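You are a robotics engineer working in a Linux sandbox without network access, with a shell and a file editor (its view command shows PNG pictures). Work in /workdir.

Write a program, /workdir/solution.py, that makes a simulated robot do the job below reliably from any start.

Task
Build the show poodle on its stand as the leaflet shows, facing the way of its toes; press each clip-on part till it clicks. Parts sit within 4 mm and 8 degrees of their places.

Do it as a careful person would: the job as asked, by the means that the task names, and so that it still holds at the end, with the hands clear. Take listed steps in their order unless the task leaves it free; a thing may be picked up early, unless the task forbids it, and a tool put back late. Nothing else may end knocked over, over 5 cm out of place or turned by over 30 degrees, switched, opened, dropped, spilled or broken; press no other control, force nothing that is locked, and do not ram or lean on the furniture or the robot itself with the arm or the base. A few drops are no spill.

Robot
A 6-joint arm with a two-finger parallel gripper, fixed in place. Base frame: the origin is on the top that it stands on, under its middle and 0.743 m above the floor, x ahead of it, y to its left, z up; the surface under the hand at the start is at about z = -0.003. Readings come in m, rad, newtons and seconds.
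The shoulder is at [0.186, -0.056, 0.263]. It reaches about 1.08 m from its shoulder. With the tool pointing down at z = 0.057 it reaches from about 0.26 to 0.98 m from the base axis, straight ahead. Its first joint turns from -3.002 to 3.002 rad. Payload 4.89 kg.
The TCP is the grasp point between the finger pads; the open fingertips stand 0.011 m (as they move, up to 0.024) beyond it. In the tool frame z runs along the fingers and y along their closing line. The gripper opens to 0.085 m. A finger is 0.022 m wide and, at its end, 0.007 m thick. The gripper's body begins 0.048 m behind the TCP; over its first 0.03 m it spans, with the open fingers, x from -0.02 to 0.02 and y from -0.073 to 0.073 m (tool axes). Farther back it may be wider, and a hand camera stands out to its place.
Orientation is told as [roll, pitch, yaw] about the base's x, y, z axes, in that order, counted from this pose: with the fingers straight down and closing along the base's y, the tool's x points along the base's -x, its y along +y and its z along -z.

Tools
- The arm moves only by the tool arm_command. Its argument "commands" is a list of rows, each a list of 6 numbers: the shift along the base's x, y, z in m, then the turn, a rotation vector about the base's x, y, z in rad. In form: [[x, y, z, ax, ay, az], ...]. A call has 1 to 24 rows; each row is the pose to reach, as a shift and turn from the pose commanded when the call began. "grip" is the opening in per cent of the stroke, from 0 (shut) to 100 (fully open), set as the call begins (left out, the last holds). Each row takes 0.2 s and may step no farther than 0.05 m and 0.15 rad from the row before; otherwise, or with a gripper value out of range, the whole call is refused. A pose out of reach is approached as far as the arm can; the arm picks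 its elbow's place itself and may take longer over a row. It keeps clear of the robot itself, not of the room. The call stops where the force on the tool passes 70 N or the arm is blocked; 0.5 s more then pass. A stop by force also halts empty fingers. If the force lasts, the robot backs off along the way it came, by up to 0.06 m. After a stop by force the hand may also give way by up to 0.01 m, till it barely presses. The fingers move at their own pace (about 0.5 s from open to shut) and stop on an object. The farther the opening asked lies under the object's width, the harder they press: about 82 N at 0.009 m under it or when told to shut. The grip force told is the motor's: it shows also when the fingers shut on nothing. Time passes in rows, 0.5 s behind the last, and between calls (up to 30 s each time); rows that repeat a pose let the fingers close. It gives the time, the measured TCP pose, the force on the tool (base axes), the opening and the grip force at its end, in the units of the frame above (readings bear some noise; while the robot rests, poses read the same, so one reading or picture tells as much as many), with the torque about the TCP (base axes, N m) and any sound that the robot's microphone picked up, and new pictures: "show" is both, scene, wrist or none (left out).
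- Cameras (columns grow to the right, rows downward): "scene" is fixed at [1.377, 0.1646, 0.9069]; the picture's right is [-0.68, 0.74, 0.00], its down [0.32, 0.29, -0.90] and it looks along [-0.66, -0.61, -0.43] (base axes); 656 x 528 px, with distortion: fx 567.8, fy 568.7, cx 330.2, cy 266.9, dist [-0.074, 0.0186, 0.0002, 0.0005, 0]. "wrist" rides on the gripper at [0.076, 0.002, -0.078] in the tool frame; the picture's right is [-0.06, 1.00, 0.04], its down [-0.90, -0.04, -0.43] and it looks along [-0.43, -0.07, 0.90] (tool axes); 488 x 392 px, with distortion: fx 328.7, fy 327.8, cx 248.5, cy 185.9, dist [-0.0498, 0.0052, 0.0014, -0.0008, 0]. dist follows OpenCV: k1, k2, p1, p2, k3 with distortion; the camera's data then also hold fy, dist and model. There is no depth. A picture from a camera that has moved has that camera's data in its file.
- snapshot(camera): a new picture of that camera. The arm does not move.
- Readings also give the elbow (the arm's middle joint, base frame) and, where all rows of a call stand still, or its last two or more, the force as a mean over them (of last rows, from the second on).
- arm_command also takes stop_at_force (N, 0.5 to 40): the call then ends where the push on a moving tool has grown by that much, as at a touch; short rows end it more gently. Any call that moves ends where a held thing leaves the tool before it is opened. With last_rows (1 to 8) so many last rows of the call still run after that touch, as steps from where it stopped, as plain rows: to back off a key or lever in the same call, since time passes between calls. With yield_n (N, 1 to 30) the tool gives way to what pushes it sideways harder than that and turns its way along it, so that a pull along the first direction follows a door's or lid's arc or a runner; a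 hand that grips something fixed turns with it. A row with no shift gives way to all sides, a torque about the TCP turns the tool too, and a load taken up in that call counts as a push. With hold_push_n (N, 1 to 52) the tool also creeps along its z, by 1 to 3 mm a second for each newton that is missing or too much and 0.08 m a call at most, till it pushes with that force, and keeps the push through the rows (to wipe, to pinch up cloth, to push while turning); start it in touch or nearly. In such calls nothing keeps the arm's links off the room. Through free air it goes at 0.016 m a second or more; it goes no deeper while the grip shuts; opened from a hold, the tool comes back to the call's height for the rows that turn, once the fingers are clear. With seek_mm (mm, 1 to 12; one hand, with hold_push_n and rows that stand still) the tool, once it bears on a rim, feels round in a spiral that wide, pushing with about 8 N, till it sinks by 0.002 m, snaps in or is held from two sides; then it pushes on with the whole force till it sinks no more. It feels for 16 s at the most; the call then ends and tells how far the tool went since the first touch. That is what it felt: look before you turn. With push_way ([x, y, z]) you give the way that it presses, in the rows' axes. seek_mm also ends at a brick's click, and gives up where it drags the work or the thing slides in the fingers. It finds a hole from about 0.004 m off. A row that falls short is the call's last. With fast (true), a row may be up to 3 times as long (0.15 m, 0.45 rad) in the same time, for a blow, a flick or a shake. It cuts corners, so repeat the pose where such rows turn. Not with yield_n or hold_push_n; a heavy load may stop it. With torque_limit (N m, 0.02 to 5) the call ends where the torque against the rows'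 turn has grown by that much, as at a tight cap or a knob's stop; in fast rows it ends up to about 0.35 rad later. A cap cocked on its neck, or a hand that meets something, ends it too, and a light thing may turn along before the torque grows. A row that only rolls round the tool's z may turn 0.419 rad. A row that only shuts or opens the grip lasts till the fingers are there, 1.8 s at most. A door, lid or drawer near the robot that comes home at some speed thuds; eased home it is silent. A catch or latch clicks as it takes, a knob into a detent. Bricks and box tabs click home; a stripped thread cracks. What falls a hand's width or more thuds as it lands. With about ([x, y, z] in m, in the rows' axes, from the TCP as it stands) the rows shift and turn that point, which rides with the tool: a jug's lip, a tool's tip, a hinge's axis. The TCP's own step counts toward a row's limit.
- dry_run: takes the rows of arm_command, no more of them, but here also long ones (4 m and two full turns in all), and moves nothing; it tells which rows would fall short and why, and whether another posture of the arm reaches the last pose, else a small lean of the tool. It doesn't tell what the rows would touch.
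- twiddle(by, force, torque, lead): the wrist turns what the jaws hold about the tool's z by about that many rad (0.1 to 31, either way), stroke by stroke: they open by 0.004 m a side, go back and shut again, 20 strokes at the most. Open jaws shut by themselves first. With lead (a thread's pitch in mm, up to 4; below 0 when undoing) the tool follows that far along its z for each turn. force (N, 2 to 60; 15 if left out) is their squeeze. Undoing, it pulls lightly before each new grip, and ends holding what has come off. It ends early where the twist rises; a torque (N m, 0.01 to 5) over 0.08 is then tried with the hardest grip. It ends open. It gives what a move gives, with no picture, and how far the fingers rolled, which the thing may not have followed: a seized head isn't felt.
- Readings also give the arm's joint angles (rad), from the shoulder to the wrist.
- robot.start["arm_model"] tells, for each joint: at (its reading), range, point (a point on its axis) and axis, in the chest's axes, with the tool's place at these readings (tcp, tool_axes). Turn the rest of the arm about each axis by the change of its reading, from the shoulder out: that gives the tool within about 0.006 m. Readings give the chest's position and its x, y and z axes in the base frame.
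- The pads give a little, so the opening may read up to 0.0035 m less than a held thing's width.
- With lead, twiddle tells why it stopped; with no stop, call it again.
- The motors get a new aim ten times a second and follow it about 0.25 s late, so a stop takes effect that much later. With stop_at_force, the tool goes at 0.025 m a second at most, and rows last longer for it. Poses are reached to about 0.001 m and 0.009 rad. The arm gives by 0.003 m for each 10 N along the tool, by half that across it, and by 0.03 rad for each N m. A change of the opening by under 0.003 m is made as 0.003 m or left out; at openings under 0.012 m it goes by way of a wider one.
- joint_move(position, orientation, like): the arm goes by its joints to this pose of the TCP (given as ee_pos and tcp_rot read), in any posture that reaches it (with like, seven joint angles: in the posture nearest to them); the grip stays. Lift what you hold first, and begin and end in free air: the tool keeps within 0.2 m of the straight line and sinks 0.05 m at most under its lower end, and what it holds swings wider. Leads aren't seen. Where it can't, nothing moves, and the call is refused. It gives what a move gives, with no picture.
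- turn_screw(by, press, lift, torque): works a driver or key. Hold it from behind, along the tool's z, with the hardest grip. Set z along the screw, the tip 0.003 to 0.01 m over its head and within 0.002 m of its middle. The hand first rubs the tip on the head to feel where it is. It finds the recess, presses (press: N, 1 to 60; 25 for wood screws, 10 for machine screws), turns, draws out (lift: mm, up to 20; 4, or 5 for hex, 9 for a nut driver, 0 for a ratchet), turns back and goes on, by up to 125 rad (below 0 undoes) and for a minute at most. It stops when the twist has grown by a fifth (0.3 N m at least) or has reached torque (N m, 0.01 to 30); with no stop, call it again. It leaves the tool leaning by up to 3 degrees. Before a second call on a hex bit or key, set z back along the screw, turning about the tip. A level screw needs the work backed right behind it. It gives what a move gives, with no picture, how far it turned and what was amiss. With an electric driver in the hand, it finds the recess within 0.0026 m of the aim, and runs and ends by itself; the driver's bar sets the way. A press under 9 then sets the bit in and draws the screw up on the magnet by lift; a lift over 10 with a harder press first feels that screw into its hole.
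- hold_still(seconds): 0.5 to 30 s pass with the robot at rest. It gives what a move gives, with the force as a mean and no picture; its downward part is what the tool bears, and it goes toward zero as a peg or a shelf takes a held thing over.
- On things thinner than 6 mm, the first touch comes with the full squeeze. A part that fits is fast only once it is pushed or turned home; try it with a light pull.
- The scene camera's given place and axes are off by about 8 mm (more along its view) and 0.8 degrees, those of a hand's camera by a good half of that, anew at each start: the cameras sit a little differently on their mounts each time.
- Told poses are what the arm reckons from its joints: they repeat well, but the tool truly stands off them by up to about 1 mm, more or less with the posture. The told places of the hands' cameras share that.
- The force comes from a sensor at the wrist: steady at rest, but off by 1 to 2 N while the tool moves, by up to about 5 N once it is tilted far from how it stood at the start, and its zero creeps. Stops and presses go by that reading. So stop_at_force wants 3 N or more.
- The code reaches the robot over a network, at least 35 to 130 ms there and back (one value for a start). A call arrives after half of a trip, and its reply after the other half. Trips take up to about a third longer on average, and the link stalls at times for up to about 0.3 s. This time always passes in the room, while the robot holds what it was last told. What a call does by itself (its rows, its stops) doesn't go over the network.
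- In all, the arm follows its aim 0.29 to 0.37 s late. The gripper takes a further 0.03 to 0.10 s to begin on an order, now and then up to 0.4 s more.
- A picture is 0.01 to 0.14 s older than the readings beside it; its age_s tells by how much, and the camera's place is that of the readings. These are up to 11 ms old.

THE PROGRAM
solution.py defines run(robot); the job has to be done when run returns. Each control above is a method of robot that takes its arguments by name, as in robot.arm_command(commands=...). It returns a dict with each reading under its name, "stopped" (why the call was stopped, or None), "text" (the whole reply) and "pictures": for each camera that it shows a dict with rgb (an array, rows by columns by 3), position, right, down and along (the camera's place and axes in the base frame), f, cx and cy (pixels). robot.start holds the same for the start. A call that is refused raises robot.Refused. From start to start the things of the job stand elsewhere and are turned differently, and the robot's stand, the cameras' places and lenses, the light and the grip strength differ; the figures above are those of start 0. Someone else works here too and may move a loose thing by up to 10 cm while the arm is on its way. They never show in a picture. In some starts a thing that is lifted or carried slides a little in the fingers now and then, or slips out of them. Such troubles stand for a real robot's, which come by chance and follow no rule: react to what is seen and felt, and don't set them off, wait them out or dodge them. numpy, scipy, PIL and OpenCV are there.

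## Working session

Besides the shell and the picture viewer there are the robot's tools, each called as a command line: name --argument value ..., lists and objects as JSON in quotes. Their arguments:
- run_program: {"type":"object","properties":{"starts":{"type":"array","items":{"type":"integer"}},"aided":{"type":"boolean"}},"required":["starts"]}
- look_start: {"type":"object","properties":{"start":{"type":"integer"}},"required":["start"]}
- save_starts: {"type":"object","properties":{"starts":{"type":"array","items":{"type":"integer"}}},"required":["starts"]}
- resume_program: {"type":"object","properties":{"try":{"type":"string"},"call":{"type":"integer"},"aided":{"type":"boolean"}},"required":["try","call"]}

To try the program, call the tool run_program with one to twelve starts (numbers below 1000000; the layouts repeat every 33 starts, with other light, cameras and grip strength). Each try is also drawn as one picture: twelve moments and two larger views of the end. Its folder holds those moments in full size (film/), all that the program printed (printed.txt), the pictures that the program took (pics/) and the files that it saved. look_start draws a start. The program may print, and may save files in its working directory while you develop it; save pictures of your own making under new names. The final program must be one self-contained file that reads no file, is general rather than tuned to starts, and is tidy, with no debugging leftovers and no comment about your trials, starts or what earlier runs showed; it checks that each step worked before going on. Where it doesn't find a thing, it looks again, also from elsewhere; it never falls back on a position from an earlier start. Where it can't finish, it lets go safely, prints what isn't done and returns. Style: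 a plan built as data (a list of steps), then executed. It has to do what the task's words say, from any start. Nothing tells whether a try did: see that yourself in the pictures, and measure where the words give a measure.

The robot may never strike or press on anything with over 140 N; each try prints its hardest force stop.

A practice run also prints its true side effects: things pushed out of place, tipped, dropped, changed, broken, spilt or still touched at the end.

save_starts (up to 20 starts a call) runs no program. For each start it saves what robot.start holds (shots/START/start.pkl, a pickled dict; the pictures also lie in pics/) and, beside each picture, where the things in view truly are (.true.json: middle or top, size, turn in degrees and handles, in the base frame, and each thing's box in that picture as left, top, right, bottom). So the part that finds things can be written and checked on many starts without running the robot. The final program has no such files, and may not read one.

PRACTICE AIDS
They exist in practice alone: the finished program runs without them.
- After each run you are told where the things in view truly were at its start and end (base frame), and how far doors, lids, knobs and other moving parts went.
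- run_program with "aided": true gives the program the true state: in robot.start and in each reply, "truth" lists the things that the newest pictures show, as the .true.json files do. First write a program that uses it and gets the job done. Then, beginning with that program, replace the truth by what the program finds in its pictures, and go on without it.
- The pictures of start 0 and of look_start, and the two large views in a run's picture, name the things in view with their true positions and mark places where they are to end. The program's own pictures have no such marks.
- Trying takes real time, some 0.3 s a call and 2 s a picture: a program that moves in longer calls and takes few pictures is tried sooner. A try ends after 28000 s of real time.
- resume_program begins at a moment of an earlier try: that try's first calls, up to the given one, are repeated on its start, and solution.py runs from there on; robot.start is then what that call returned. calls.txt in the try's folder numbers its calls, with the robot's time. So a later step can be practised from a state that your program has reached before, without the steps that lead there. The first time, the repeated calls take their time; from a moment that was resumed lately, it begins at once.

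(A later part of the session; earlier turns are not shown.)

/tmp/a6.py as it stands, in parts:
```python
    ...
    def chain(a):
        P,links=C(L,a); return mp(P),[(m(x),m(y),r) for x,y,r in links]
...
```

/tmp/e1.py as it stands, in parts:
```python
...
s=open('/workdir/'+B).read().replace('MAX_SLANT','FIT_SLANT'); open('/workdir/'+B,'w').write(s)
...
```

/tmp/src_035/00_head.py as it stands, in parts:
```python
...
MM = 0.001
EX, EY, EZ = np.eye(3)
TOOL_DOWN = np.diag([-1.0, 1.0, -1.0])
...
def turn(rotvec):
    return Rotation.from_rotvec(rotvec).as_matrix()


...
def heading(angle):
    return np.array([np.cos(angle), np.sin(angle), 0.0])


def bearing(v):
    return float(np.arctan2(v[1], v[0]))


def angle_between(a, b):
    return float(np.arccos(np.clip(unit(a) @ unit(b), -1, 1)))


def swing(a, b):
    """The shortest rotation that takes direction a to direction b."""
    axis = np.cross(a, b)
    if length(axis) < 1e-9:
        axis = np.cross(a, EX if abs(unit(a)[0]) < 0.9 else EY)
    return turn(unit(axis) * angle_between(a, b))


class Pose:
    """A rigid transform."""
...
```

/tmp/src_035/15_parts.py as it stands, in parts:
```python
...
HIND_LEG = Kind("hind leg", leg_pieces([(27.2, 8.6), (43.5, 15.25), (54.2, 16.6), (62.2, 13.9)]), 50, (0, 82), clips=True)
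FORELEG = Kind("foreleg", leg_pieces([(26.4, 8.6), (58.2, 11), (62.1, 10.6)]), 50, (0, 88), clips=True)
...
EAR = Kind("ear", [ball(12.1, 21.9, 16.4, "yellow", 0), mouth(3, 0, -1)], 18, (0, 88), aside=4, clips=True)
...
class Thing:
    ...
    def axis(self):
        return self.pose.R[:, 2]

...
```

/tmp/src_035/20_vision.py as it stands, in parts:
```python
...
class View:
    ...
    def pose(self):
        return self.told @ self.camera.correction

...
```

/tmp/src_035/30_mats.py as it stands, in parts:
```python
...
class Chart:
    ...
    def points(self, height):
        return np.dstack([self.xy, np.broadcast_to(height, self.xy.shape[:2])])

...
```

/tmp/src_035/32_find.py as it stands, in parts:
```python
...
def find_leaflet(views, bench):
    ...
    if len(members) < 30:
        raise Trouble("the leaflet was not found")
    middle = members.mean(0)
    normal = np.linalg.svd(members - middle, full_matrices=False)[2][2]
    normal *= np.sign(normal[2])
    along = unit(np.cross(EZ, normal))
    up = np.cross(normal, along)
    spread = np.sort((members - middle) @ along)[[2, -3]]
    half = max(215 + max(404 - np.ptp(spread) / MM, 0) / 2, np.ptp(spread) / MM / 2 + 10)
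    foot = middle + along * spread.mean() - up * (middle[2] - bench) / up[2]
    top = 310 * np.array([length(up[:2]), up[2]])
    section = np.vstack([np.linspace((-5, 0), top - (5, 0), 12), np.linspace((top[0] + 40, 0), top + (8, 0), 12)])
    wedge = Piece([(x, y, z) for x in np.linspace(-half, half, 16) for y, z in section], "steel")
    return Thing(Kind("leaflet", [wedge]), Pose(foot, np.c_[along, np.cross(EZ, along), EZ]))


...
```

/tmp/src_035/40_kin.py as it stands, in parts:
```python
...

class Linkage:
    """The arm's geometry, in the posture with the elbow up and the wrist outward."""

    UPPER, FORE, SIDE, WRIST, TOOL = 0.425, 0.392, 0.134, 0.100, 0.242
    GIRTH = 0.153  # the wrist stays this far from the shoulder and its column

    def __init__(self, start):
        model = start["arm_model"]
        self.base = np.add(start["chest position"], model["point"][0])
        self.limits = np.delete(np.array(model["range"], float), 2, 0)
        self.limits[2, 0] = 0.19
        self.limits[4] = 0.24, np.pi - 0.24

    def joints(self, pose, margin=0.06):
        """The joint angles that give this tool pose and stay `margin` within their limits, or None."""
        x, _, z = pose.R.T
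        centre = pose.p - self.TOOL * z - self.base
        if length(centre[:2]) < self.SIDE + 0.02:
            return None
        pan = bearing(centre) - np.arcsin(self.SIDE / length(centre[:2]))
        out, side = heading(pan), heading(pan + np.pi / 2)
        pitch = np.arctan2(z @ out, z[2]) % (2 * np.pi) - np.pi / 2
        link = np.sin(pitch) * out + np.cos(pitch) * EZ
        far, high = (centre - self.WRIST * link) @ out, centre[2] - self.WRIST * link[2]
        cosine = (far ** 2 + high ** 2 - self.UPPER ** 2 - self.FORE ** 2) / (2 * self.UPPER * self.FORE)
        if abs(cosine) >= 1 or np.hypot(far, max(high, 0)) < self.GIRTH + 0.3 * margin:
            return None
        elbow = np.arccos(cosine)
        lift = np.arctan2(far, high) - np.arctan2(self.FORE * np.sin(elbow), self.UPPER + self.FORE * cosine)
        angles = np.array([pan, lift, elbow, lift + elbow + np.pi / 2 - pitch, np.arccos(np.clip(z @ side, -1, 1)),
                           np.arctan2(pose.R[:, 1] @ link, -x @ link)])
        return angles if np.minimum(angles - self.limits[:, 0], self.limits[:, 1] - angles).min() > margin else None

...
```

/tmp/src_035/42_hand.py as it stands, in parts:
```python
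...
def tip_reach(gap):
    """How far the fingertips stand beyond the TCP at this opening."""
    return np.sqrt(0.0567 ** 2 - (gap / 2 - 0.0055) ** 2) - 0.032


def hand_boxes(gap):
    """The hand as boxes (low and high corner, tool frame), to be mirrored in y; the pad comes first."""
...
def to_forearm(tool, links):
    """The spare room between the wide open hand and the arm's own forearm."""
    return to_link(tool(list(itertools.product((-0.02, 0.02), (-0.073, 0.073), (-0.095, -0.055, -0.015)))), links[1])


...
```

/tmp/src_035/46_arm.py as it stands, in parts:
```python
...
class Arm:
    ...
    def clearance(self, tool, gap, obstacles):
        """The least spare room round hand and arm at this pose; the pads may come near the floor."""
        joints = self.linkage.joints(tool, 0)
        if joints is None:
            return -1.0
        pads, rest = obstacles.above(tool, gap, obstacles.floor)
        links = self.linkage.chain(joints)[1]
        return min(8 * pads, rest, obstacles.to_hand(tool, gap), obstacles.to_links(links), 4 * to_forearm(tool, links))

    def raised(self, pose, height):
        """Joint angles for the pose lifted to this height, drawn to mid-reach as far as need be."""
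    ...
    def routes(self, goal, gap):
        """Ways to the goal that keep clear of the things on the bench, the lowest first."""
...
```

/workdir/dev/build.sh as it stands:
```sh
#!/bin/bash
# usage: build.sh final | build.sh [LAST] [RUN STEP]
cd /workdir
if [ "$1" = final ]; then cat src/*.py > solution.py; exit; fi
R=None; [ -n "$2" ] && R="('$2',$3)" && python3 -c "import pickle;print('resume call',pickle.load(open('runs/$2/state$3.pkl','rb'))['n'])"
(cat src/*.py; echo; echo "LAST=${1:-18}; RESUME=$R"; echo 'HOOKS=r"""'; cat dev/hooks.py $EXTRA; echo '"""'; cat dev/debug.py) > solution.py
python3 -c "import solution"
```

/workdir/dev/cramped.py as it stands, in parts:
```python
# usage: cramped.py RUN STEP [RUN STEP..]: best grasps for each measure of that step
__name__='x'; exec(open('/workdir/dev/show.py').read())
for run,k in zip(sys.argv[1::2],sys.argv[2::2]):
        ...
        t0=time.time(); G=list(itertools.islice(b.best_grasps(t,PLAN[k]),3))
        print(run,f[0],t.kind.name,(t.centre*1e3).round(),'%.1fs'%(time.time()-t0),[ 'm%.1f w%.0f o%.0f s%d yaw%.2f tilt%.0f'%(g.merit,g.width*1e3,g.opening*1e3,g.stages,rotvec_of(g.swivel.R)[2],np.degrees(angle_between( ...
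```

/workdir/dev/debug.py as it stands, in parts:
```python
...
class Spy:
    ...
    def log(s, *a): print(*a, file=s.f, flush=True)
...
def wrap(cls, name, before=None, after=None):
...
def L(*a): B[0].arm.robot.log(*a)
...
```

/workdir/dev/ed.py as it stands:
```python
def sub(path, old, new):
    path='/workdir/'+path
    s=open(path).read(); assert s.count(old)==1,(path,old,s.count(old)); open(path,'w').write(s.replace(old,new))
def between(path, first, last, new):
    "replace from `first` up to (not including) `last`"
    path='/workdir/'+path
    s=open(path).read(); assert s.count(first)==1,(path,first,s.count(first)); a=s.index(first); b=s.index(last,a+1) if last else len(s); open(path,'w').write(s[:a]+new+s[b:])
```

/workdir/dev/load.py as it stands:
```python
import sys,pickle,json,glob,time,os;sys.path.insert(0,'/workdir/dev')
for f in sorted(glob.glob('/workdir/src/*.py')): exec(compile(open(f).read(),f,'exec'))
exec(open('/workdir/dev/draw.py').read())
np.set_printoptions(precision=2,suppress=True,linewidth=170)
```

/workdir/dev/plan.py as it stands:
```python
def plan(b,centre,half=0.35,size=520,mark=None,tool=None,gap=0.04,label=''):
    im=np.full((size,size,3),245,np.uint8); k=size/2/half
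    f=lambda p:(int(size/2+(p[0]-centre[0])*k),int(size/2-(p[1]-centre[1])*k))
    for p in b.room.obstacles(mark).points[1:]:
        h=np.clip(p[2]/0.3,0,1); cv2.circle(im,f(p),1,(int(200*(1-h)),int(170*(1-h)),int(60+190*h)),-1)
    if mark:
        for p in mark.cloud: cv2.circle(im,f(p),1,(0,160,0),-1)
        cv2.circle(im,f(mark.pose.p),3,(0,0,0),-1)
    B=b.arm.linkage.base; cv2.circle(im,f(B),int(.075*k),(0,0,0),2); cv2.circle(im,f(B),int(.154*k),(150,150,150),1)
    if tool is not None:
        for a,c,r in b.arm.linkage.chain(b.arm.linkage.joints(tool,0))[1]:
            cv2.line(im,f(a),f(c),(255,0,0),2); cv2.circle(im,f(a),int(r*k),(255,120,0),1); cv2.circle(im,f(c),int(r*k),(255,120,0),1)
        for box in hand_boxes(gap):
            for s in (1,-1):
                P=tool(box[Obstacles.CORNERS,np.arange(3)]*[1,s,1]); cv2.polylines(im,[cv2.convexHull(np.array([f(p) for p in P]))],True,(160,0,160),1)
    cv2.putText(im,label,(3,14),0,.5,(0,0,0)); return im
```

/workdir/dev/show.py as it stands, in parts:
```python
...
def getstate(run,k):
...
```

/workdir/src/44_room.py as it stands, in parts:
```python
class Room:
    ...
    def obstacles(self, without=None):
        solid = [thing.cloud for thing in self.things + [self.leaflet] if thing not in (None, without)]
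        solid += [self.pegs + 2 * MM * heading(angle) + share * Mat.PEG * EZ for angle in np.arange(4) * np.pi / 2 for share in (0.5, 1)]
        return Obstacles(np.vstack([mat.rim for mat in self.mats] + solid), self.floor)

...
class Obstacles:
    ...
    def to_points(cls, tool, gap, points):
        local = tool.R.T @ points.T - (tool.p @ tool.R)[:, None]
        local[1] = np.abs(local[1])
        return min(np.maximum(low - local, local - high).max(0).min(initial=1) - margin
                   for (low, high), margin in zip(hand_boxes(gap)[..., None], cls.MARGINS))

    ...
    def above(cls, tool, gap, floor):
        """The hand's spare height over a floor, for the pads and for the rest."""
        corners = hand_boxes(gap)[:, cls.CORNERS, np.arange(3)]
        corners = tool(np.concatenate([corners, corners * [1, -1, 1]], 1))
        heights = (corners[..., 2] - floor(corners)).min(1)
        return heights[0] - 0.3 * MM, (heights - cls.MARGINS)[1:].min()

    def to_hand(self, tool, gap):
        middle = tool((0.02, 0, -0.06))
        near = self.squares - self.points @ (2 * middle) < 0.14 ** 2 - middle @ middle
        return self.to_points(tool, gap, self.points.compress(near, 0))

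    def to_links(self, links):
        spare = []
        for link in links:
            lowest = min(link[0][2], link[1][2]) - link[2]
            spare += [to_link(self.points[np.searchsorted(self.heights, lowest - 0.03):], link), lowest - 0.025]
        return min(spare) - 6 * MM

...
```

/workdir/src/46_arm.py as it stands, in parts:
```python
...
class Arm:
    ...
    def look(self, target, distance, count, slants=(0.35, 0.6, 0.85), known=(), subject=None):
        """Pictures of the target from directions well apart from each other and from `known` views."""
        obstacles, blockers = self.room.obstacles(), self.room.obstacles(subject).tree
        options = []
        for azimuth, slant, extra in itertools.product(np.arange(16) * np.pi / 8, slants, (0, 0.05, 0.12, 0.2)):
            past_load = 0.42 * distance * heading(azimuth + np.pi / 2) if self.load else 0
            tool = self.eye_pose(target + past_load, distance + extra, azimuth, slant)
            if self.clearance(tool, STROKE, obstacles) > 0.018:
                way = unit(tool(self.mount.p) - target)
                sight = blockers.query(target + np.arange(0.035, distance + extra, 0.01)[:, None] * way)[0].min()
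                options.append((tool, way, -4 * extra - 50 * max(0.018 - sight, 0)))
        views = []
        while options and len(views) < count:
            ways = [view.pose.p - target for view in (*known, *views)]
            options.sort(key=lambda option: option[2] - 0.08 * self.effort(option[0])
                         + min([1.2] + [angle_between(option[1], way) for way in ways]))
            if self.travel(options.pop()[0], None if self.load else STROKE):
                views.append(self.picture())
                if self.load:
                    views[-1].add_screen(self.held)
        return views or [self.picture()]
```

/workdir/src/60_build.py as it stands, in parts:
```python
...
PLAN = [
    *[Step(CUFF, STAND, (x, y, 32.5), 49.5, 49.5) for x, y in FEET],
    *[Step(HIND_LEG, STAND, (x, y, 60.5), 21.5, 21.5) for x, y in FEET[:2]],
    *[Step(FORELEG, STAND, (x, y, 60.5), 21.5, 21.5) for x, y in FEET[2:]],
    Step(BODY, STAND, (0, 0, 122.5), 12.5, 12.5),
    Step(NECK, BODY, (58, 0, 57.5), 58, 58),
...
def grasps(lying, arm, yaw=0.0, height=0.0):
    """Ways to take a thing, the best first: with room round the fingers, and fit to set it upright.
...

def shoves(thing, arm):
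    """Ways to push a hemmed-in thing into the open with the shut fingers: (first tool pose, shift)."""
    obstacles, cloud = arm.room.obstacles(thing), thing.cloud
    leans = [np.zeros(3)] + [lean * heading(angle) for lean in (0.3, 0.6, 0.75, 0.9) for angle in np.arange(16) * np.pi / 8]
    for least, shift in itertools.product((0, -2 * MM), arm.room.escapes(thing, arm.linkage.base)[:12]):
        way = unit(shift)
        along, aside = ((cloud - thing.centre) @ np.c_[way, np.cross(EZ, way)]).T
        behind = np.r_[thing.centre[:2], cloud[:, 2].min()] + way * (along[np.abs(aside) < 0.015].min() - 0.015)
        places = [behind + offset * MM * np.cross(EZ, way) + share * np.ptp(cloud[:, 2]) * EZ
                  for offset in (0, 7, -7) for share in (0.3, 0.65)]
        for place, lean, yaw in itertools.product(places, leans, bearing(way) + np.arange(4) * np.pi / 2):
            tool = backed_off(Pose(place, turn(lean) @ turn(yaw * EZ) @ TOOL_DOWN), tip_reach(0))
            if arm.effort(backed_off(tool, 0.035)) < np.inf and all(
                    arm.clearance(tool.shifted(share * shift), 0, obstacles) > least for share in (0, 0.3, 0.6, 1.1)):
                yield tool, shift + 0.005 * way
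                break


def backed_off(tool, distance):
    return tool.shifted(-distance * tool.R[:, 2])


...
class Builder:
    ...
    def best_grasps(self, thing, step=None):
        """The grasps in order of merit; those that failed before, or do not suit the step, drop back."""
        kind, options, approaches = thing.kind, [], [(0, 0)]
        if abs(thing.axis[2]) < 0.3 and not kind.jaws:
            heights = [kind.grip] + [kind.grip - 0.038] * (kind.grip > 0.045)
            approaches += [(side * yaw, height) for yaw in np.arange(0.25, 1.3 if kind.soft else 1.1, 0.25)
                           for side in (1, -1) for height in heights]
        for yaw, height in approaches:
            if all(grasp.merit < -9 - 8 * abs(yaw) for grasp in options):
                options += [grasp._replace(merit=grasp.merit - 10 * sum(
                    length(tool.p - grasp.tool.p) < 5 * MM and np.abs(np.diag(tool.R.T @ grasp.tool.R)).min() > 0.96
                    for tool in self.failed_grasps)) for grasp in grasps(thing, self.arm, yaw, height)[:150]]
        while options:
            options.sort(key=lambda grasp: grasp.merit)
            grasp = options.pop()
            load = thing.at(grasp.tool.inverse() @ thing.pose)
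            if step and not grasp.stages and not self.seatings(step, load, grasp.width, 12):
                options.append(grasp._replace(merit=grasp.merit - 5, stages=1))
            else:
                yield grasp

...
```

```bash
cd /workdir && cat > /tmp/a13.py <<'E'
__name__='x'; exec(open('/workdir/dev/show.py').read()); exec(open('/workdir/dev/plan.py').read())
src=open('/workdir/src/40_kin.py').read().replace("class Linkage","class Flipped").replace("% (2 * np.pi) - np.pi / 2","% (2 * np.pi) + np.pi / 2").replace("np.arccos(np.clip(z @ side, -1, 1))","-np.arccos(np.clip(z @ side, -1, 1))").replace("0.24, np.pi - 0.24","0.24-np.pi,-0.24")
exec(src)
b=getstate('031_start20',13); L=b.arm.linkage=Flipped(b.arm.robot.start); t=[t for t in b.room.loose if t.kind is EAR][0]
G=sorted([g for y in np.arange(-1.25,1.3,.25) for g in grasps(t,b.arm,y,t.kind.grip)],key=lambda g:-g.merit); seen=set()
for g in G:
    j=L.joints(g.tool); c=g.tool.p-L.TOOL*g.tool.R[:,2]-L.base; k=tuple(np.round(j,1))
    if k in seen: continue
    seen.add(k)
    if len(seen)<22: print('m%.1f w%.0f'%(g.merit,g.width*1e3),'tilt %.0f az %.0f'%(np.degrees(angle_between(g.tool.R[:,2],-EZ)),np.degrees(bearing(-g.tool.R[:,2]))),j,'inplane %.0f h %.0f'%(c@heading(j[0])*1e3,c[2]*1e3),'cam az %.0f'%np.degrees(bearing(g.tool.R[:,0])))
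E
python3 /tmp/a13.py
```

```text
m-13.5 w30 tilt 23 az 81 [-2.4   0.3   2.66  0.14 -1.33  1.98] inplane 101 h -11 cam az 113
m-13.5 w30 tilt 20 az 111 [-2.58  0.43  2.59 -0.05 -1.23  1.78] inplane 124 h -10 cam az 111
m-13.6 w30 tilt 25 az 111 [-2.77  0.5   2.66  0.02 -1.13  1.57] inplane 96 h -18 cam az 111
m-13.7 w35 tilt 20 az 97 [-2.46  0.38  2.6   0.03 -1.28  2.16] inplane 121 h -11 cam az 97
m-13.8 w30 tilt 20 az 111 [-2.59  0.42  2.6  -0.06 -1.23  1.77] inplane 123 h -8 cam az 111
m-14.8 w30 tilt 25 az 111 [-2.71  0.48  2.64  0.01 -1.14  1.64] inplane 105 h -18 cam az 111
m-14.8 w29 tilt 23 az 81 [-2.35  0.3   2.64  0.13 -1.35  2.04] inplane 111 h -11 cam az 113
m-15.0 w35 tilt 20 az 97 [-2.48  0.35  2.61  0.01 -1.27  2.15] inplane 118 h -5 cam az 97
m-15.8 w29 tilt 23 az 81 [-2.35  0.29  2.64  0.12 -1.34  2.03] inplane 109 h -9 cam az 113
m-15.8 w34 tilt 23 az 66 [-2.19  0.28  2.62  0.15 -1.49  2.42] inplane 118 h -11 cam az 99
m-16.1 w39 tilt 20 az 82 [-2.35  0.32  2.61  0.07 -1.37  2.53] inplane 120 h -8 cam az 82
m-16.3 w34 tilt 27 az 121 [-2.8   0.55  2.61 -0.08 -1.11  1.78] inplane 114 h -19 cam az 93
m-16.7 w26 tilt 23 az 95 [-2.56  0.36  2.66  0.08 -1.22  1.57] inplane 98 h -11 cam az 127
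m-17.0 w33 tilt 23 az 66 [-2.16  0.29  2.6   0.14 -1.5   2.45] inplane 128 h -11 cam az 99
m-17.4 w26 tilt 25 az 60 [-2.1   0.27  2.63  0.2  -1.56 -1.12] inplane 117 h -14 cam az -54
m-17.5 w38 tilt 20 az 82 [-2.37  0.33  2.63  0.1  -1.36  2.51] inplane 112 h -11 cam az 82
m-17.7 w26 tilt 25 az 60 [-2.1   0.27  2.63  0.2  -1.56  2.02] inplane 117 h -14 cam az 126
m-18.0 w40 tilt 25 az 68 [-2.23  0.3   2.65  0.23 -1.46  2.9 ] inplane 107 h -19 cam az 68
m-18.0 w38 tilt 23 az 112 [-2.65  0.44  2.61 -0.04 -1.17  2.21] inplane 116 h -11 cam az 80
m-18.0 w38 tilt 23 az 52 [-1.99  0.31  2.55  0.11 -1.66  2.83] inplane 145 h -11 cam az 84
m-18.2 w34 tilt 23 az 127 [-2.69  0.5   2.56 -0.15 -1.18  1.9 ] inplane 135 h -11 cam az 94
```

```bash
cd /workdir && cat > /tmp/a14.py <<'E'
__name__='x'; exec(open('/workdir/dev/show.py').read()); exec(open('/workdir/dev/plan.py').read())
b=getstate('031_start20',13); t=[t for t in b.room.loose if t.kind is EAR][0]; ob=b.room.obstacles(t); arm=b.arm; L=arm.linkage
print('half',b.room.leaflet.kind.points[:,0].max())
out=[]
for off in (0,6,12):
  for tilt in range(40,68,3):
    for az in range(0,32,3):
      for yaw in (-10,0,10,20,170,180,190,200):
        z=-(np.sin(np.radians(tilt))*heading(np.radians(az))+np.cos(np.radians(tilt))*EZ)
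        T=backed_off(Pose(t.centre+off*MM*t.axis,swing(-EZ,z)@turn(np.radians(az+yaw)*EZ)@TOOL_DOWN),tip_reach(.035)-.0015)
        j=L.joints(T)
        if j is None: continue
        local = T.R.T @ ob.points.T - (T.p @ T.R)[:, None]; local[1]=abs(local[1])
        hb=[np.maximum(low - local, local - high).max(0).min() - m for (low, high), m in zip(hand_boxes(.045)[..., None], ob.MARGINS)]
        lk=[ob.to_links([l]) for l in L.chain(j)[1]]
        out.append((round(1e3*min(*hb,*lk)),off,tilt,az,yaw,'hand',int(np.argmin(hb)),round(1e3*min(hb)),'link',int(np.argmin(lk)),round(1e3*min(lk)),np.round(1e3*np.array(ob.above(T,.045,ob.floor))).tolist()))
for off in (0,6,12):
  for o in [o for o in sorted(out)[::-1] if o[1]==off][:6]: print(o)
E
python3 /tmp/a14.py
```

```text
half 0.22037003745809577
(0, 0, 61, 15, 0, 'hand', 3, 0, 'link', 6, 5, [2.0, 8.0])
(-1, 0, 61, 15, 10, 'hand', 5, -1, 'link', 6, 5, [-2.0, 3.0])
(-1, 0, 61, 15, -10, 'hand', 3, -1, 'link', 6, 5, [-2.0, 3.0])
(-1, 0, 58, 15, 20, 'hand', 3, -1, 'link', 6, 12, [-6.0, -2.0])
(-1, 0, 58, 15, 10, 'hand', 3, -1, 'link', 6, 12, [-2.0, 4.0])
(-1, 0, 58, 15, 0, 'hand', 3, -1, 'link', 6, 12, [3.0, 9.0])
(-1, 6, 64, 18, -10, 'hand', 3, 0, 'link', 6, -1, [-2.0, -1.0])
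(-1, 6, 55, 15, 20, 'hand', 4, -1, 'link', 6, 20, [-4.0, 1.0])
(-2, 6, 58, 15, 20, 'hand', 3, -2, 'link', 6, 13, [-5.0, -1.0])
(-2, 6, 58, 15, 10, 'hand', 4, -2, 'link', 6, 13, [-1.0, 5.0])
(-3, 6, 64, 15, -10, 'hand', 3, -3, 'link', 6, -1, [-2.0, -1.0])
(-3, 6, 61, 15, 10, 'hand', 5, -3, 'link', 6, 6, [-1.0, 3.0])
(0, 12, 64, 18, -10, 'hand', 3, 0, 'link', 6, 0, [-1.0, -1.0])
(0, 12, 58, 18, 10, 'hand', 3, 0, 'link', 6, 14, [0.0, 5.0])
(-1, 12, 61, 18, 0, 'hand', 3, -1, 'link', 6, 7, [4.0, 10.0])
(-1, 12, 61, 18, -10, 'hand', 3, -1, 'link', 6, 7, [-0.0, 4.0])
(-1, 12, 58, 18, 20, 'hand', 5, -1, 'link', 6, 14, [-4.0, 0.0])
(-2, 12, 64, 15, -10, 'hand', 3, -2, 'link', 6, 0, [-1.0, -1.0])
```

save_starts --starts '[1010,2000,2033]'

```text
shots/1010: start.pkl, pics/000_scene.true.json, pics/000_wrist.true.json
shots/2000: start.pkl, pics/000_scene.true.json, pics/000_wrist.true.json
shots/2033: start.pkl, pics/000_scene.true.json, pics/000_wrist.true.json
```

```bash
cd /workdir && for s in 1010 2000 2033; do python3 -c "
import json
for c in ('scene','wrist'):
    T=json.load(open('shots/$s/pics/000_%s.true.json'%c)); T=T if isinstance(T,list) else T.get('things',T)
    print([ (u.get('centre') or u.get('middle')) for u in T if 'ear' in u['name']])"; done; cat > /tmp/e3.py <<'E'
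exec(open('/workdir/dev/ed.py').read())
B='src/60_build.py'
sub(B,'''def shoves(thing, arm):''','''def approaches(thing):
    """Ways for the fingers to come, the plainest first: (yaw, height, the merit that makes it needless)."""
    kind = thing.kind
    yield 0, 0, np.inf
    if abs(thing.axis[2]) < 0.3 and not kind.jaws:
        heights = [kind.grip] + [kind.grip - 0.038] * (kind.grip > 0.045)
        for pace, enough in ((0.25, -9), (0.06, -40)):
            for yaw, side, height in itertools.product(np.arange(pace, 1.3 if kind.soft else 1.1, pace), (1, -1), heights):
                yield side * yaw, height, enough - 8 * yaw


def shoves(thing, arm):''')
between(B,'''        kind, options, approaches = thing.kind, [], [(0, 0)]''','''                options += [grasp._replace(merit=grasp.merit - 10''','''        options = []
        for yaw, height, enough in approaches(thing):
            if all(grasp.merit < enough for grasp in options):
''')
E
python3 /tmp/e3.py; cat > /tmp/a15.py <<'E'
__name__='x'; exec(open('/workdir/dev/show.py').read()); exec(open('/workdir/dev/plan.py').read())
fmt=lambda g:'m%.1f w%.0f o%.0f s%d tilt%.0f az%.0f roll%.2f'%(g.merit,g.width*1e3,g.opening*1e3,g.stages,np.degrees(angle_between(g.tool.R[:,2],-EZ)),np.degrees(bearing(-g.tool.R[:,2])),g.tool.R[2,1])
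b=getstate('031_start20',13); t=[t for t in b.room.loose if t.kind is EAR][0]; t0=time.time()
for g in itertools.islice(b.best_grasps(t,PLAN[13]),5): print(fmt(g),len(list(itertools.islice(b.arm.routes(g.ready,g.opening),2))),time.time()-t0)
E
python3 /tmp/a15.py
```

```text
[[0.061, -0.269, 0.01], [0.409, -0.198, 0.018]]
[[0.061, -0.269, 0.01], [0.409, -0.198, 0.018]]
[[0.06, -0.269, 0.01], [0.408, -0.198, 0.018]]
[[0.06, -0.269, 0.01], [0.408, -0.198, 0.018]]
[[0.06, -0.269, 0.01], [0.409, -0.198, 0.018]]
[[0.06, -0.269, 0.01], [0.409, -0.198, 0.018]]
m-39.6 w32 o52 s2 tilt61 az11 roll0.00 2 13.316547393798828
m-41.5 w33 o52 s2 tilt61 az11 roll0.00 2 13.412872076034546
m-44.7 w35 o52 s2 tilt61 az11 roll0.00 2 13.510635614395142
```

```bash
cd /workdir && cat > /tmp/a16.py <<'E'
__name__='x'; exec(open('/workdir/dev/show.py').read())
run='035_start1004'; pics,fits=pickle.load(open(f'/workdir/runs/{run}/log.pkl','rb')); b=getstate(run,5); arm=b.arm; L=arm.linkage
arm.reading=[p for p in pics if p['n']==596][0]['reading']; T=Pose([.2111,-.8934,.0247],arm.pose.R); ob=b.room.obstacles()
print([round(1e3*ob.to_links([l]),1) for l in L.chain(L.joints(T,0))[1]], L.joints(arm.pose,0), arm.reading['joint angles'])
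for t in [t for t in b.room.loose if t.kind in (FORELEG,HIND_LEG) and t.axis[2]<.5]:
    g=next(b.best_grasps(t)); ob=b.room.obstacles(t)
    print(t.kind.name,g.merit,[round(1e3*ob.to_links([l]),1) for l in L.chain(L.joints(g.tool,0))[1]],np.array(ob.above(g.tool,g.opening,ob.floor))*1e3,ob.to_points(g.tool,g.opening,t.cloud)*1e3,L.joints(g.tool,0))
    b.room.loose.remove(t)
E
python3 /tmp/a16.py
```

```text
[np.float64(15.7), np.float64(56.5), np.float64(-5.7), np.float64(73.5), np.float64(-2.0), np.float64(-2.0), np.float64(59.9)] [-1.7   1.37  0.4   1.63  1.06  2.18] [-1.696, 1.37, 0.0, 0.401, 1.632, 1.063, 2.18]
foreleg -25.78229227182762 [np.float64(103.1), np.float64(9.1), np.float64(80.8), np.float64(5.7), np.float64(25.7), np.float64(137.5), np.float64(51.8)] [0.4  1.18] 1.9999999999999991 [-1.35  1.41  0.42  1.94  2.01  0.2 ]
hind leg -28.27823260699038 [np.float64(110.5), np.float64(13.9), np.float64(90.0), np.float64(2.3), np.float64(22.3), np.float64(137.0), np.float64(32.2)] [ 6.07 15.45] 3.8240964714819192 [-1.35  1.37  0.52  1.93  2.14  1.13]
```

```bash
cd /workdir && cat > /tmp/e4.py <<'E'
exec(open('/workdir/dev/ed.py').read())
sub('src/46_arm.py','''        links = self.linkage.chain(joints)[1]
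        return min(8 * pads, rest, obstacles.to_hand(tool, gap), obstacles.to_links(links), 4 * to_forearm(tool, links))
''','''        links = self.linkage.chain(joints)[1]
        round_links = obstacles.to_links(links)  # a lack of it counts double, as the links feel nothing
        return min(8 * pads, rest, obstacles.to_hand(tool, gap), round_links, 2 * round_links, 4 * to_forearm(tool, links))
''')
sub('src/32_find.py',"half = max(215 + max(404","half = max(213 + max(404")
sub('src/32_find.py',"np.ptp(spread) / MM / 2 + 10)","np.ptp(spread) / MM / 2 + 8)")
E
python3 /tmp/e4.py; python3 - <<'E'
import pickle,glob,numpy as np,json
# how well does the leaflet's model cover the true one?
for d in sorted(glob.glob('/workdir/runs/031_start*'))+sorted(glob.glob('/workdir/runs/029_start*')):
    s=pickle.load(open(d+'/state0.pkl','rb')); print(round(s['leaf'][0][:,0].max()*1e3),end=' ')
E
python3 dev/hard.py 0 > /tmp/hard_new0.txt 2>&1 & python3 dev/hard.py 1 > /tmp/hard_new1.txt 2>&1; wait; diff <(cat /tmp/hard_old?.txt) <(cat /tmp/hard_new?.txt)
```

```text
2,3c2,3
< 14 4 hind leg [ 269. -845.    7.] leaf [-314.   11.] tilt 80 m-33 w35 o41 s2 yaw0.0 tilt25
< 14 7 foreleg [ 282. -908.    3.] leaf [-377.   -1.] tilt 85 m-37 w23 o34 s2 yaw0.2 tilt23
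---
> 14 4 hind leg [ 269. -845.    7.] leaf [-314.   11.] tilt 80 m-40 w18 o35 s1 yaw-0.1 tilt33
> 14 7 foreleg [ 282. -908.    3.] leaf [-377.   -1.] tilt 85 m-16 w23 o82 s1 yaw-1.0 tilt25
12,14c12,14
< 10 4 hind leg [ 321. -875.    7.] leaf [-408.  -28.] tilt 80 m-10 w34 o45 s1 yaw0.2 tilt11
< 14 5 hind leg [ 240. -913.    7.] leaf [-381.   42.] tilt 82 m-38 w35 o54 s2 yaw0.5 tilt16
< 25 4 hind leg [ 417. -851.    9.] leaf [-391.   41.] tilt 81 m-13 w35 o52 s1 yaw0.2 tilt11
---
> 10 4 hind leg [ 321. -875.    7.] leaf [-408.  -28.] tilt 80 m-15 w34 o45 s2 yaw0.2 tilt11
> 14 5 hind leg [ 240. -913.    7.] leaf [-381.   42.] tilt 82 m-39 w18 o44 s2 yaw-0.5 tilt16
> 25 4 hind leg [ 417. -851.    9.] leaf [-391.   41.] tilt 81 m-13 w35 o54 s2 yaw-0.5 tilt16
18c18
< 20 13 ear [  61. -269.   10.] leaf [265. 116.] tilt 81 None
---
> 20 13 ear [  61. -269.   10.] leaf [265. 116.] tilt 81 m-39 w35 o52 s2 yaw0.0 tilt61
```

```bash
cd /workdir && cat >> dev/hooks.py <<'E'
wrap(Builder, 'in_the_way', None, lambda self, c, r, t: L(' OVERSH in the way:', r.kind.name) if r else None)
E
dev/build.sh && rm -rf /tmp/src_036 && cp -r src /tmp/src_036
```

```text
(no output)
```

run_program --starts '[1010,1037,1028,1052,1000,996,1022,992]'

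```text
start 1010: the program ran to its end; ended at 2119 s after 1453 calls; force stops 0; side effects: none; picture: runs/037_start1010/film.png
truly, at the start (base frame, m): poodle stand middle [0.253, -0.53, 0.039], turned 80.0 degrees; ankle cuff middle [0.199, -0.824, 0.02], turned 73.0 degrees; ankle cuff middle [0.247, -0.954, 0.012], turned 33.0 degrees; ankle cuff middle [0.291, -0.375, 0.02], turned -68.0 degrees; ankle cuff middle [0.292, -0.691, 0.02], turned -14.0 degrees; poodle body middle [0.367, -0.814, 0.065], turned 107.0 degrees; poodle neck middle [0.305, -0.268, 0.028], turned 66.0 degrees; mane ring middle [0.292, -0.21, 0.017], turned -62.0 degrees; model collar middle [0.271, -0.309, 0.012], turned 157.0 degrees; foreleg middle [0.159, -0.677, 0.016], turned -114.0 degrees; foreleg middle [-0.018, -0.824, 0.008], turned -105.0 degrees; hind leg middle [0.126, -0.869, 0.02], turned 86.0 degrees; hind leg middle [0.184, -0.751, 0.02], turned -84.0 degrees; poodle head middle [0.388, -0.276, 0.032], turned -52.0 degrees; poodle ear middle [0.061, -0.269, 0.01], turned 139.0 degrees; poodle ear middle [0.409, -0.198, 0.018], turned -117.0 degrees
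truly, at the end (base frame, m): poodle stand middle [0.253, -0.529, 0.039], turned 80.0 degrees; ankle cuff middle [0.245, -0.47, 0.045], turned 92.0 degrees; ankle cuff middle [0.281, -0.477, 0.045], turned -36.0 degrees; ankle cuff middle [0.225, -0.582, 0.045], turned -109.0 degrees; ankle cuff middle [0.261, -0.588, 0.045], turned 70.0 degrees; poodle body middle [0.253, -0.527, 0.183], turned 80.0 degrees; poodle neck middle [0.264, -0.47, 0.204], turned 94.0 degrees; mane ring middle [0.264, -0.47, 0.193], turned -101.0 degrees; model collar middle [0.265, -0.47, 0.21], turned 145.0 degrees; foreleg middle [0.281, -0.477, 0.098], turned -23.0 degrees; foreleg middle [0.245, -0.47, 0.098], turned 11.0 degrees; hind leg middle [0.261, -0.588, 0.098], turned -138.0 degrees; hind leg middle [0.225, -0.582, 0.098], turned 29.0 degrees; poodle head middle [0.267, -0.455, 0.252], turned 77.0 degrees; poodle ear middle [0.061, -0.269, 0.01], turned 139.0 degrees; poodle ear middle [0.411, -0.2, 0.018], turned -45.0 degrees
Not done: ear: there is no way to take it; still to be fitted: ear, ear, topknot, tail, pompom

start 1037: the program ran to its end; ended at 1995 s after 1153 calls; force stops 0; side effects: none; picture: runs/037_start1037/film.png
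truly, at the start (base frame, m): poodle stand middle [0.462, -0.512, 0.035], turned -2.0 degrees; ankle cuff middle [0.545, -0.834, 0.016], turned -33.0 degrees; ankle cuff middle [0.472, -0.848, 0.016], turned -179.0 degrees; ankle cuff middle [0.406, -0.849, 0.016], turned -180.0 degrees; ankle cuff middle [0.326, -0.845, 0.016], turned -42.0 degrees; poodle body middle [0.481, -0.701, 0.064], turned 12.0 degrees; poodle neck middle [0.411, -0.256, 0.023], turned 4.0 degrees; mane ring middle [0.619, -0.248, 0.013], turned -59.0 degrees; model collar middle [0.618, -0.315, 0.007], turned -167.0 degrees; foreleg middle [0.29, -0.803, 0.032], turned 131.0 degrees; foreleg middle [0.282, -0.909, 0.003], turned -16.0 degrees; hind leg middle [0.248, -0.908, 0.007], turned 149.0 degrees; hind leg middle [0.266, -0.837, 0.007], turned 134.0 degrees; poodle head middle [0.501, -0.307, 0.028], turned 127.0 degrees; poodle ear middle [0.328, -0.211, 0.005], turned 54.0 degrees; poodle ear middle [0.424, -0.297, 0.021], turned -157.0 degrees
truly, at the end (base frame, m): poodle stand middle [0.46, -0.51, 0.035], turned -3.0 degrees; ankle cuff middle [0.517, -0.532, 0.041], turned 92.0 degrees; ankle cuff middle [0.519, -0.494, 0.041], turned 175.0 degrees; ankle cuff middle [0.403, -0.488, 0.041], turned -115.0 degrees; ankle cuff middle [0.401, -0.526, 0.041], turned -122.0 degrees; poodle body middle [0.461, -0.51, 0.183], turned -3.0 degrees; poodle neck middle [0.52, -0.513, 0.204], turned 47.0 degrees; mane ring middle [0.521, -0.513, 0.194], turned -104.0 degrees; model collar middle [0.52, -0.513, 0.211], turned 154.0 degrees; foreleg middle [0.519, -0.494, 0.095], turned 107.0 degrees; foreleg middle [0.517, -0.532, 0.095], turned 108.0 degrees; hind leg middle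 [0.401, -0.526, 0.095], turned 18.0 degrees; hind leg middle [0.403, -0.488, 0.095], turned -169.0 degrees; poodle head middle [0.538, -0.514, 0.254], turned -3.0 degrees; poodle ear middle [0.519, -0.551, 0.25], turned 5.0 degrees; poodle ear middle [0.523, -0.475, 0.25], turned -73.0 degrees
The poodle is built, and every clip-on part has clicked.

start 1028: the program ran to its end; ended at 1873 s after 1164 calls; force stops 0; side effects: none; picture: runs/037_start1028/film.png
truly, at the start (base frame, m): poodle stand middle [0.413, -0.343, 0.034], turned 8.0 degrees; ankle cuff middle [0.49, -0.756, 0.015], turned -112.0 degrees; ankle cuff middle [0.648, -0.746, 0.015], turned 122.0 degrees; ankle cuff middle [0.503, -0.617, 0.015], turned -162.0 degrees; ankle cuff middle [0.466, -0.586, 0.015], turned 78.0 degrees; poodle body middle [0.636, -0.635, 0.057], turned 32.0 degrees; poodle neck middle [0.426, -0.017, 0.022], turned -47.0 degrees; mane ring middle [0.568, -0.13, 0.004], turned 14.0 degrees; model collar middle [0.545, -0.011, -0.002], turned 27.0 degrees; foreleg middle [0.423, -0.486, 0.003], turned -106.0 degrees; foreleg middle [0.349, -0.746, 0.003], turned -117.0 degrees; hind leg middle [0.356, -0.677, 0.012], turned -180.0 degrees; hind leg middle [0.355, -0.868, 0.007], turned 76.0 degrees; poodle head middle [0.381, -0.164, 0.027], turned -130.0 degrees; poodle ear middle [0.288, -0.235, 0.02], turned 124.0 degrees; poodle ear middle [0.314, -0.153, 0.02], turned -115.0 degrees
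truly, at the end (base frame, m): poodle stand middle [0.413, -0.344, 0.034], turned 7.0 degrees; ankle cuff middle [0.467, -0.318, 0.04], turned -124.0 degrees; ankle cuff middle [0.472, -0.355, 0.04], turned -92.0 degrees; ankle cuff middle [0.358, -0.369, 0.04], turned -176.0 degrees; ankle cuff middle [0.353, -0.332, 0.04], turned 40.0 degrees; poodle body middle [0.414, -0.344, 0.178], turned 7.0 degrees; poodle neck middle [0.472, -0.336, 0.199], turned -125.0 degrees; mane ring middle [0.472, -0.335, 0.189], turned 13.0 degrees; model collar middle [0.472, -0.335, 0.206], turned -5.0 degrees; foreleg middle [0.467, -0.318, 0.093], turned -143.0 degrees; foreleg middle [0.471, -0.355, 0.093], turned 34.0 degrees; hind leg middle [0.359, -0.369, 0.093], turned 178.0 degrees; hind leg middle [0.354, -0.332, 0.093], turned 34.0 degrees; poodle head middle [0.488, -0.334, 0.248], turned 7.0 degrees; poodle ear middle [0.476, -0.373, 0.244], turned -161.0 degrees; poodle ear middle [0.467, -0.3, 0.244], turned 144.0 degrees
The poodle is built, and every clip-on part has clicked.

start 1052: the program ran to its end; ended at 2039 s after 1210 calls; force stops 0; side effects: none; picture: runs/037_start1052/film.png
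truly, at the start (base frame, m): poodle stand middle [0.414, 0.52, 0.033], turned 109.0 degrees; ankle cuff middle [0.796, 0.685, 0.006], turned -99.0 degrees; ankle cuff middle [0.707, 0.617, 0.014], turned -74.0 degrees; ankle cuff middle [0.709, 0.704, 0.014], turned -18.0 degrees; ankle cuff middle [0.076, 0.408, 0.014], turned 98.0 degrees; poodle body middle [0.571, 0.715, 0.054], turned 82.0 degrees; poodle neck middle [0.009, 0.461, 0.021], turned 1.0 degrees; mane ring middle [0.026, 0.53, 0.011], turned -33.0 degrees; model collar middle [0.117, 0.604, 0.006], turned 92.0 degrees; foreleg middle [0.636, 0.484, 0.012], turned 111.0 degrees; foreleg middle [0.767, 0.425, 0.002], turned 57.0 degrees; hind leg middle [0.555, 0.463, 0.014], turned 153.0 degrees; hind leg middle [0.728, 0.386, 0.006], turned -21.0 degrees; poodle head middle [0.118, 0.478, 0.026], turned -58.0 degrees; poodle ear middle [0.216, 0.446, 0.012], turned -111.0 degrees; poodle ear middle [0.118, 0.401, 0.019], turned -2.0 degrees
truly, at the end (base frame, m): poodle stand middle [0.414, 0.52, 0.033], turned 109.0 degrees; ankle cuff middle [0.414, 0.578, 0.038], turned 40.0 degrees; ankle cuff middle [0.45, 0.473, 0.038], turned -98.0 degrees; ankle cuff middle [0.379, 0.566, 0.038], turned 15.0 degrees; ankle cuff middle [0.415, 0.462, 0.038], turned 90.0 degrees; poodle body middle [0.414, 0.521, 0.173], turned 108.0 degrees; mane ring middle [0.396, 0.575, 0.183], turned -101.0 degrees; model collar middle [0.397, 0.575, 0.2], turned 49.0 degrees; foreleg middle [0.379, 0.566, 0.09], turned -106.0 degrees; foreleg middle [0.414, 0.578, 0.09], turned 29.0 degrees; hind leg middle [0.415, 0.462, 0.09], turned 13.0 degrees; hind leg middle [0.449, 0.473, 0.09], turned 25.0 degrees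; poodle head middle [0.391, 0.59, 0.241], turned 108.0 degrees; poodle ear middle [0.431, 0.586, 0.237], turned 116.0 degrees; poodle ear middle [0.362, 0.563, 0.237], turned 167.0 degrees; topknot middle [0.397, 0.574, 0.269], turned 64.0 degrees
The poodle is built, and every clip-on part has clicked.

start 1000: the program ran to its end; ended at 1809 s after 1023 calls; force stops 0; side effects: none; picture: runs/037_start1000/film.png
truly, at the start (base frame, m): poodle stand middle [0.442, -0.434, 0.033], turned 179.0 degrees; ankle cuff middle [0.475, -0.892, 0.014], turned -118.0 degrees; ankle cuff middle [0.452, -0.788, 0.014], turned -168.0 degrees; ankle cuff middle [0.436, -0.69, 0.014], turned -39.0 degrees; poodle body middle [0.566, -0.815, 0.059], turned -78.0 degrees; poodle neck middle [0.629, -0.275, 0.013], turned -157.0 degrees; mane ring middle [0.527, -0.139, 0.011], turned 51.0 degrees; model collar middle [0.63, -0.197, -0.003], turned -29.0 degrees; foreleg middle [0.242, -0.762, 0.002], turned -100.0 degrees; foreleg middle [0.377, -0.716, 0.012], turned -28.0 degrees; hind leg middle [0.322, -0.877, 0.006], turned -146.0 degrees; hind leg middle [0.392, -0.868, 0.014], turned -99.0 degrees; poodle head middle [0.462, -0.212, 0.026], turned 64.0 degrees; poodle ear middle [0.388, -0.299, 0.012], turned 5.0 degrees; poodle ear middle [0.418, -0.158, 0.012], turned -100.0 degrees; topknot middle [0.619, -0.12, 0.009], turned 126.0 degrees
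truly, at the end (base frame, m): poodle stand middle [0.44, -0.433, 0.033], turned 179.0 degrees; ankle cuff middle [0.382, -0.451, 0.039], turned 11.0 degrees; ankle cuff middle [0.497, -0.415, 0.039], turned 158.0 degrees; ankle cuff middle [0.497, -0.452, 0.039], turned -14.0 degrees; ankle cuff middle [0.383, -0.414, 0.039], turned 52.0 degrees; poodle body middle [0.438, -0.433, 0.178], turned 179.0 degrees; poodle neck middle [0.379, -0.432, 0.199], turned -170.0 degrees; mane ring middle [0.379, -0.432, 0.189], turned -35.0 degrees; model collar middle [0.379, -0.432, 0.206], turned -58.0 degrees; foreleg middle [0.383, -0.451, 0.093], turned 56.0 degrees; foreleg middle [0.383, -0.414, 0.093], turned 68.0 degrees; hind leg middle [0.497, -0.452, 0.093], turned -53.0 degrees; hind leg middle [0.497, -0.415, 0.093], turned -35.0 degrees; poodle head middle [0.362, -0.432, 0.248], turned 179.0 degrees; poodle ear middle [0.38, -0.395, 0.245], turned -54.0 degrees; poodle ear middle [0.378, -0.469, 0.244], turned -75.0 degrees
The poodle is built, and every clip-on part has clicked.

start 996: the program ran to its end; ended at 1932 s after 1193 calls; force stops 0; side effects: none; picture: runs/037_start996/film.png
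truly, at the start (base frame, m): poodle stand middle [0.521, -0.393, 0.031], turned -78.0 degrees; ankle cuff middle [0.623, -0.743, 0.013], turned -34.0 degrees; ankle cuff middle [0.584, -0.66, 0.013], turned -152.0 degrees; ankle cuff middle [0.421, -0.081, 0.013], turned 12.0 degrees; ankle cuff middle [0.672, -0.779, 0.006], turned 14.0 degrees; poodle body middle [0.664, -0.624, 0.055], turned 83.0 degrees; poodle neck middle [0.583, -0.093, 0.02], turned 34.0 degrees; mane ring middle [0.562, -0.003, 0.01], turned -145.0 degrees; model collar middle [0.614, -0.031, 0.005], turned 36.0 degrees; foreleg middle [0.475, -0.603, 0.009], turned 15.0 degrees; foreleg middle [0.449, -0.698, 0.002], turned 139.0 degrees; hind leg middle [0.524, -0.674, 0.013], turned -41.0 degrees; hind leg middle [0.515, -0.579, 0.017], turned 12.0 degrees; poodle head middle [0.501, -0.119, 0.024], turned -4.0 degrees; poodle ear middle [0.318, -0.126, 0.003], turned 18.0 degrees; poodle ear middle [0.434, -0.187, 0.011], turned -10.0 degrees
truly, at the end (base frame, m): poodle stand middle [0.521, -0.393, 0.031], turned -77.0 degrees; ankle cuff middle [0.55, -0.441, 0.036], turned -72.0 degrees; ankle cuff middle [0.492, -0.345, 0.036], turned -102.0 degrees; ankle cuff middle [0.527, -0.337, 0.036], turned 54.0 degrees; ankle cuff middle [0.516, -0.448, 0.036], turned -80.0 degrees; poodle body middle [0.522, -0.394, 0.165], turned -77.0 degrees; mane ring middle [0.533, -0.447, 0.175], turned -146.0 degrees; model collar middle [0.534, -0.447, 0.191], turned 104.0 degrees; foreleg middle [0.55, -0.441, 0.086], turned 82.0 degrees; foreleg middle [0.516, -0.448, 0.086], turned 95.0 degrees; hind leg middle [0.493, -0.345, 0.086], turned 78.0 degrees; hind leg middle [0.527,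 -0.338, 0.086], turned 17.0 degrees; poodle head middle [0.537, -0.462, 0.23], turned -77.0 degrees; poodle ear middle [0.568, -0.439, 0.227], turned -128.0 degrees; poodle ear middle [0.5, -0.454, 0.226], turned 70.0 degrees; topknot middle [0.534, -0.447, 0.257], turned 116.0 degrees
The poodle is built, and every clip-on part has clicked.

start 1022: the program ran to its end; ended at 2190 s after 1169 calls; force stops 0; side effects: none; picture: runs/037_start1022/film.png
truly, at the start (base frame, m): poodle stand middle [0.44, -0.539, 0.041], turned 93.0 degrees; ankle cuff middle [0.356, -0.191, 0.022], turned -174.0 degrees; ankle cuff middle [0.525, -0.748, 0.022], turned -1.0 degrees; ankle cuff middle [0.414, -0.769, 0.022], turned -162.0 degrees; ankle cuff middle [0.397, -0.719, 0.022], turned 86.0 degrees; poodle body middle [0.513, -0.911, 0.064], turned -15.0 degrees; poodle neck middle [0.392, -0.149, 0.029], turned -55.0 degrees; mane ring middle [0.563, -0.178, 0.019], turned -66.0 degrees; model collar middle [0.629, -0.296, 0.004], turned -130.0 degrees; foreleg middle [0.309, -0.817, 0.017], turned -85.0 degrees; foreleg middle [0.149, -0.864, 0.009], turned -79.0 degrees; hind leg middle [0.168, -0.79, 0.013], turned 0.0 degrees; hind leg middle [0.343, -0.755, 0.022], turned -99.0 degrees; poodle head middle [0.444, -0.287, 0.034], turned 118.0 degrees; poodle ear middle [0.373, -0.418, 0.01], turned -88.0 degrees; poodle ear middle [0.504, -0.319, 0.019], turned 105.0 degrees
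truly, at the end (base frame, m): poodle stand middle [0.44, -0.539, 0.041], turned 93.0 degrees; ankle cuff middle [0.424, -0.598, 0.047], turned 153.0 degrees; ankle cuff middle [0.455, -0.479, 0.047], turned -55.0 degrees; ankle cuff middle [0.417, -0.482, 0.047], turned -157.0 degrees; ankle cuff middle [0.461, -0.596, 0.047], turned 50.0 degrees; poodle body middle [0.439, -0.537, 0.189], turned 93.0 degrees; poodle neck middle [0.436, -0.478, 0.21], turned -39.0 degrees; mane ring middle [0.436, -0.477, 0.2], turned -170.0 degrees; model collar middle [0.437, -0.478, 0.217], turned -149.0 degrees; foreleg middle [0.455, -0.48, 0.101], turned -137.0 degrees; foreleg middle [0.417, -0.482, 0.101], turned 3.0 degrees; hind leg middle [0.424, -0.598, 0.101], turned 32.0 degrees; hind leg middle [0.462, -0.596, 0.101], turned -85.0 degrees; poodle head middle [0.435, -0.461, 0.26], turned 93.0 degrees; poodle ear middle [0.398, -0.479, 0.257], turned -114.0 degrees; poodle ear middle [0.474, -0.476, 0.256], turned -15.0 degrees
The poodle is built, and every clip-on part has clicked.

start 992: the program ran to its end; ended at 1813 s after 1070 calls; force stops 0; side effects: none; picture: runs/037_start992/film.png
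truly, at the start (base frame, m): poodle stand middle [0.591, -0.36, 0.034], turned -40.0 degrees; ankle cuff middle [0.668, -0.553, 0.015], turned -168.0 degrees; ankle cuff middle [0.689, -0.599, 0.015], turned -48.0 degrees; ankle cuff middle [0.638, -0.596, 0.015], turned 175.0 degrees; ankle cuff middle [0.721, -0.469, 0.015], turned 95.0 degrees; poodle body middle [0.821, -0.659, 0.057], turned -43.0 degrees; poodle neck middle [0.421, -0.149, 0.022], turned 54.0 degrees; mane ring middle [0.515, 0.016, 0.011], turned 0.0 degrees; model collar middle [0.616, -0.026, 0.006], turned -66.0 degrees; foreleg middle [0.557, -0.582, 0.01], turned -131.0 degrees; foreleg middle [0.488, -0.651, 0.002], turned 55.0 degrees; hind leg middle [0.544, -0.733, 0.011], turned -114.0 degrees; hind leg middle [0.556, -0.634, 0.014], turned 30.0 degrees; poodle head middle [0.504, -0.12, 0.027], turned -157.0 degrees; poodle ear middle [0.266, -0.141, 0.004], turned 155.0 degrees; poodle ear middle [0.455, -0.049, 0.02], turned -17.0 degrees
truly, at the end (base frame, m): poodle stand middle [0.591, -0.36, 0.034], turned -40.0 degrees; ankle cuff middle [0.559, -0.308, 0.04], turned 161.0 degrees; ankle cuff middle [0.646, -0.383, 0.04], turned 6.0 degrees; ankle cuff middle [0.534, -0.337, 0.04], turned -111.0 degrees; ankle cuff middle [0.622, -0.413, 0.04], turned 136.0 degrees; poodle body middle [0.591, -0.361, 0.18], turned -40.0 degrees; poodle neck middle [0.637, -0.4, 0.202], turned 35.0 degrees; mane ring middle [0.637, -0.401, 0.191], turned -13.0 degrees; model collar middle [0.637, -0.4, 0.209], turned -80.0 degrees; foreleg middle [0.622, -0.412, 0.094], turned 86.0 degrees; foreleg middle [0.647, -0.383, 0.094], turned 27.0 degrees; hind leg middle [0.534, -0.337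, 0.094], turned -6.0 degrees; hind leg middle [0.559, -0.309, 0.094], turned 46.0 degrees; poodle head middle [0.649, -0.41, 0.251], turned -40.0 degrees; poodle ear middle [0.612, -0.428, 0.247], turned 31.0 degrees; poodle ear middle [0.661, -0.371, 0.248], turned -178.0 degrees
The poodle is built, and every clip-on part has clicked.
```

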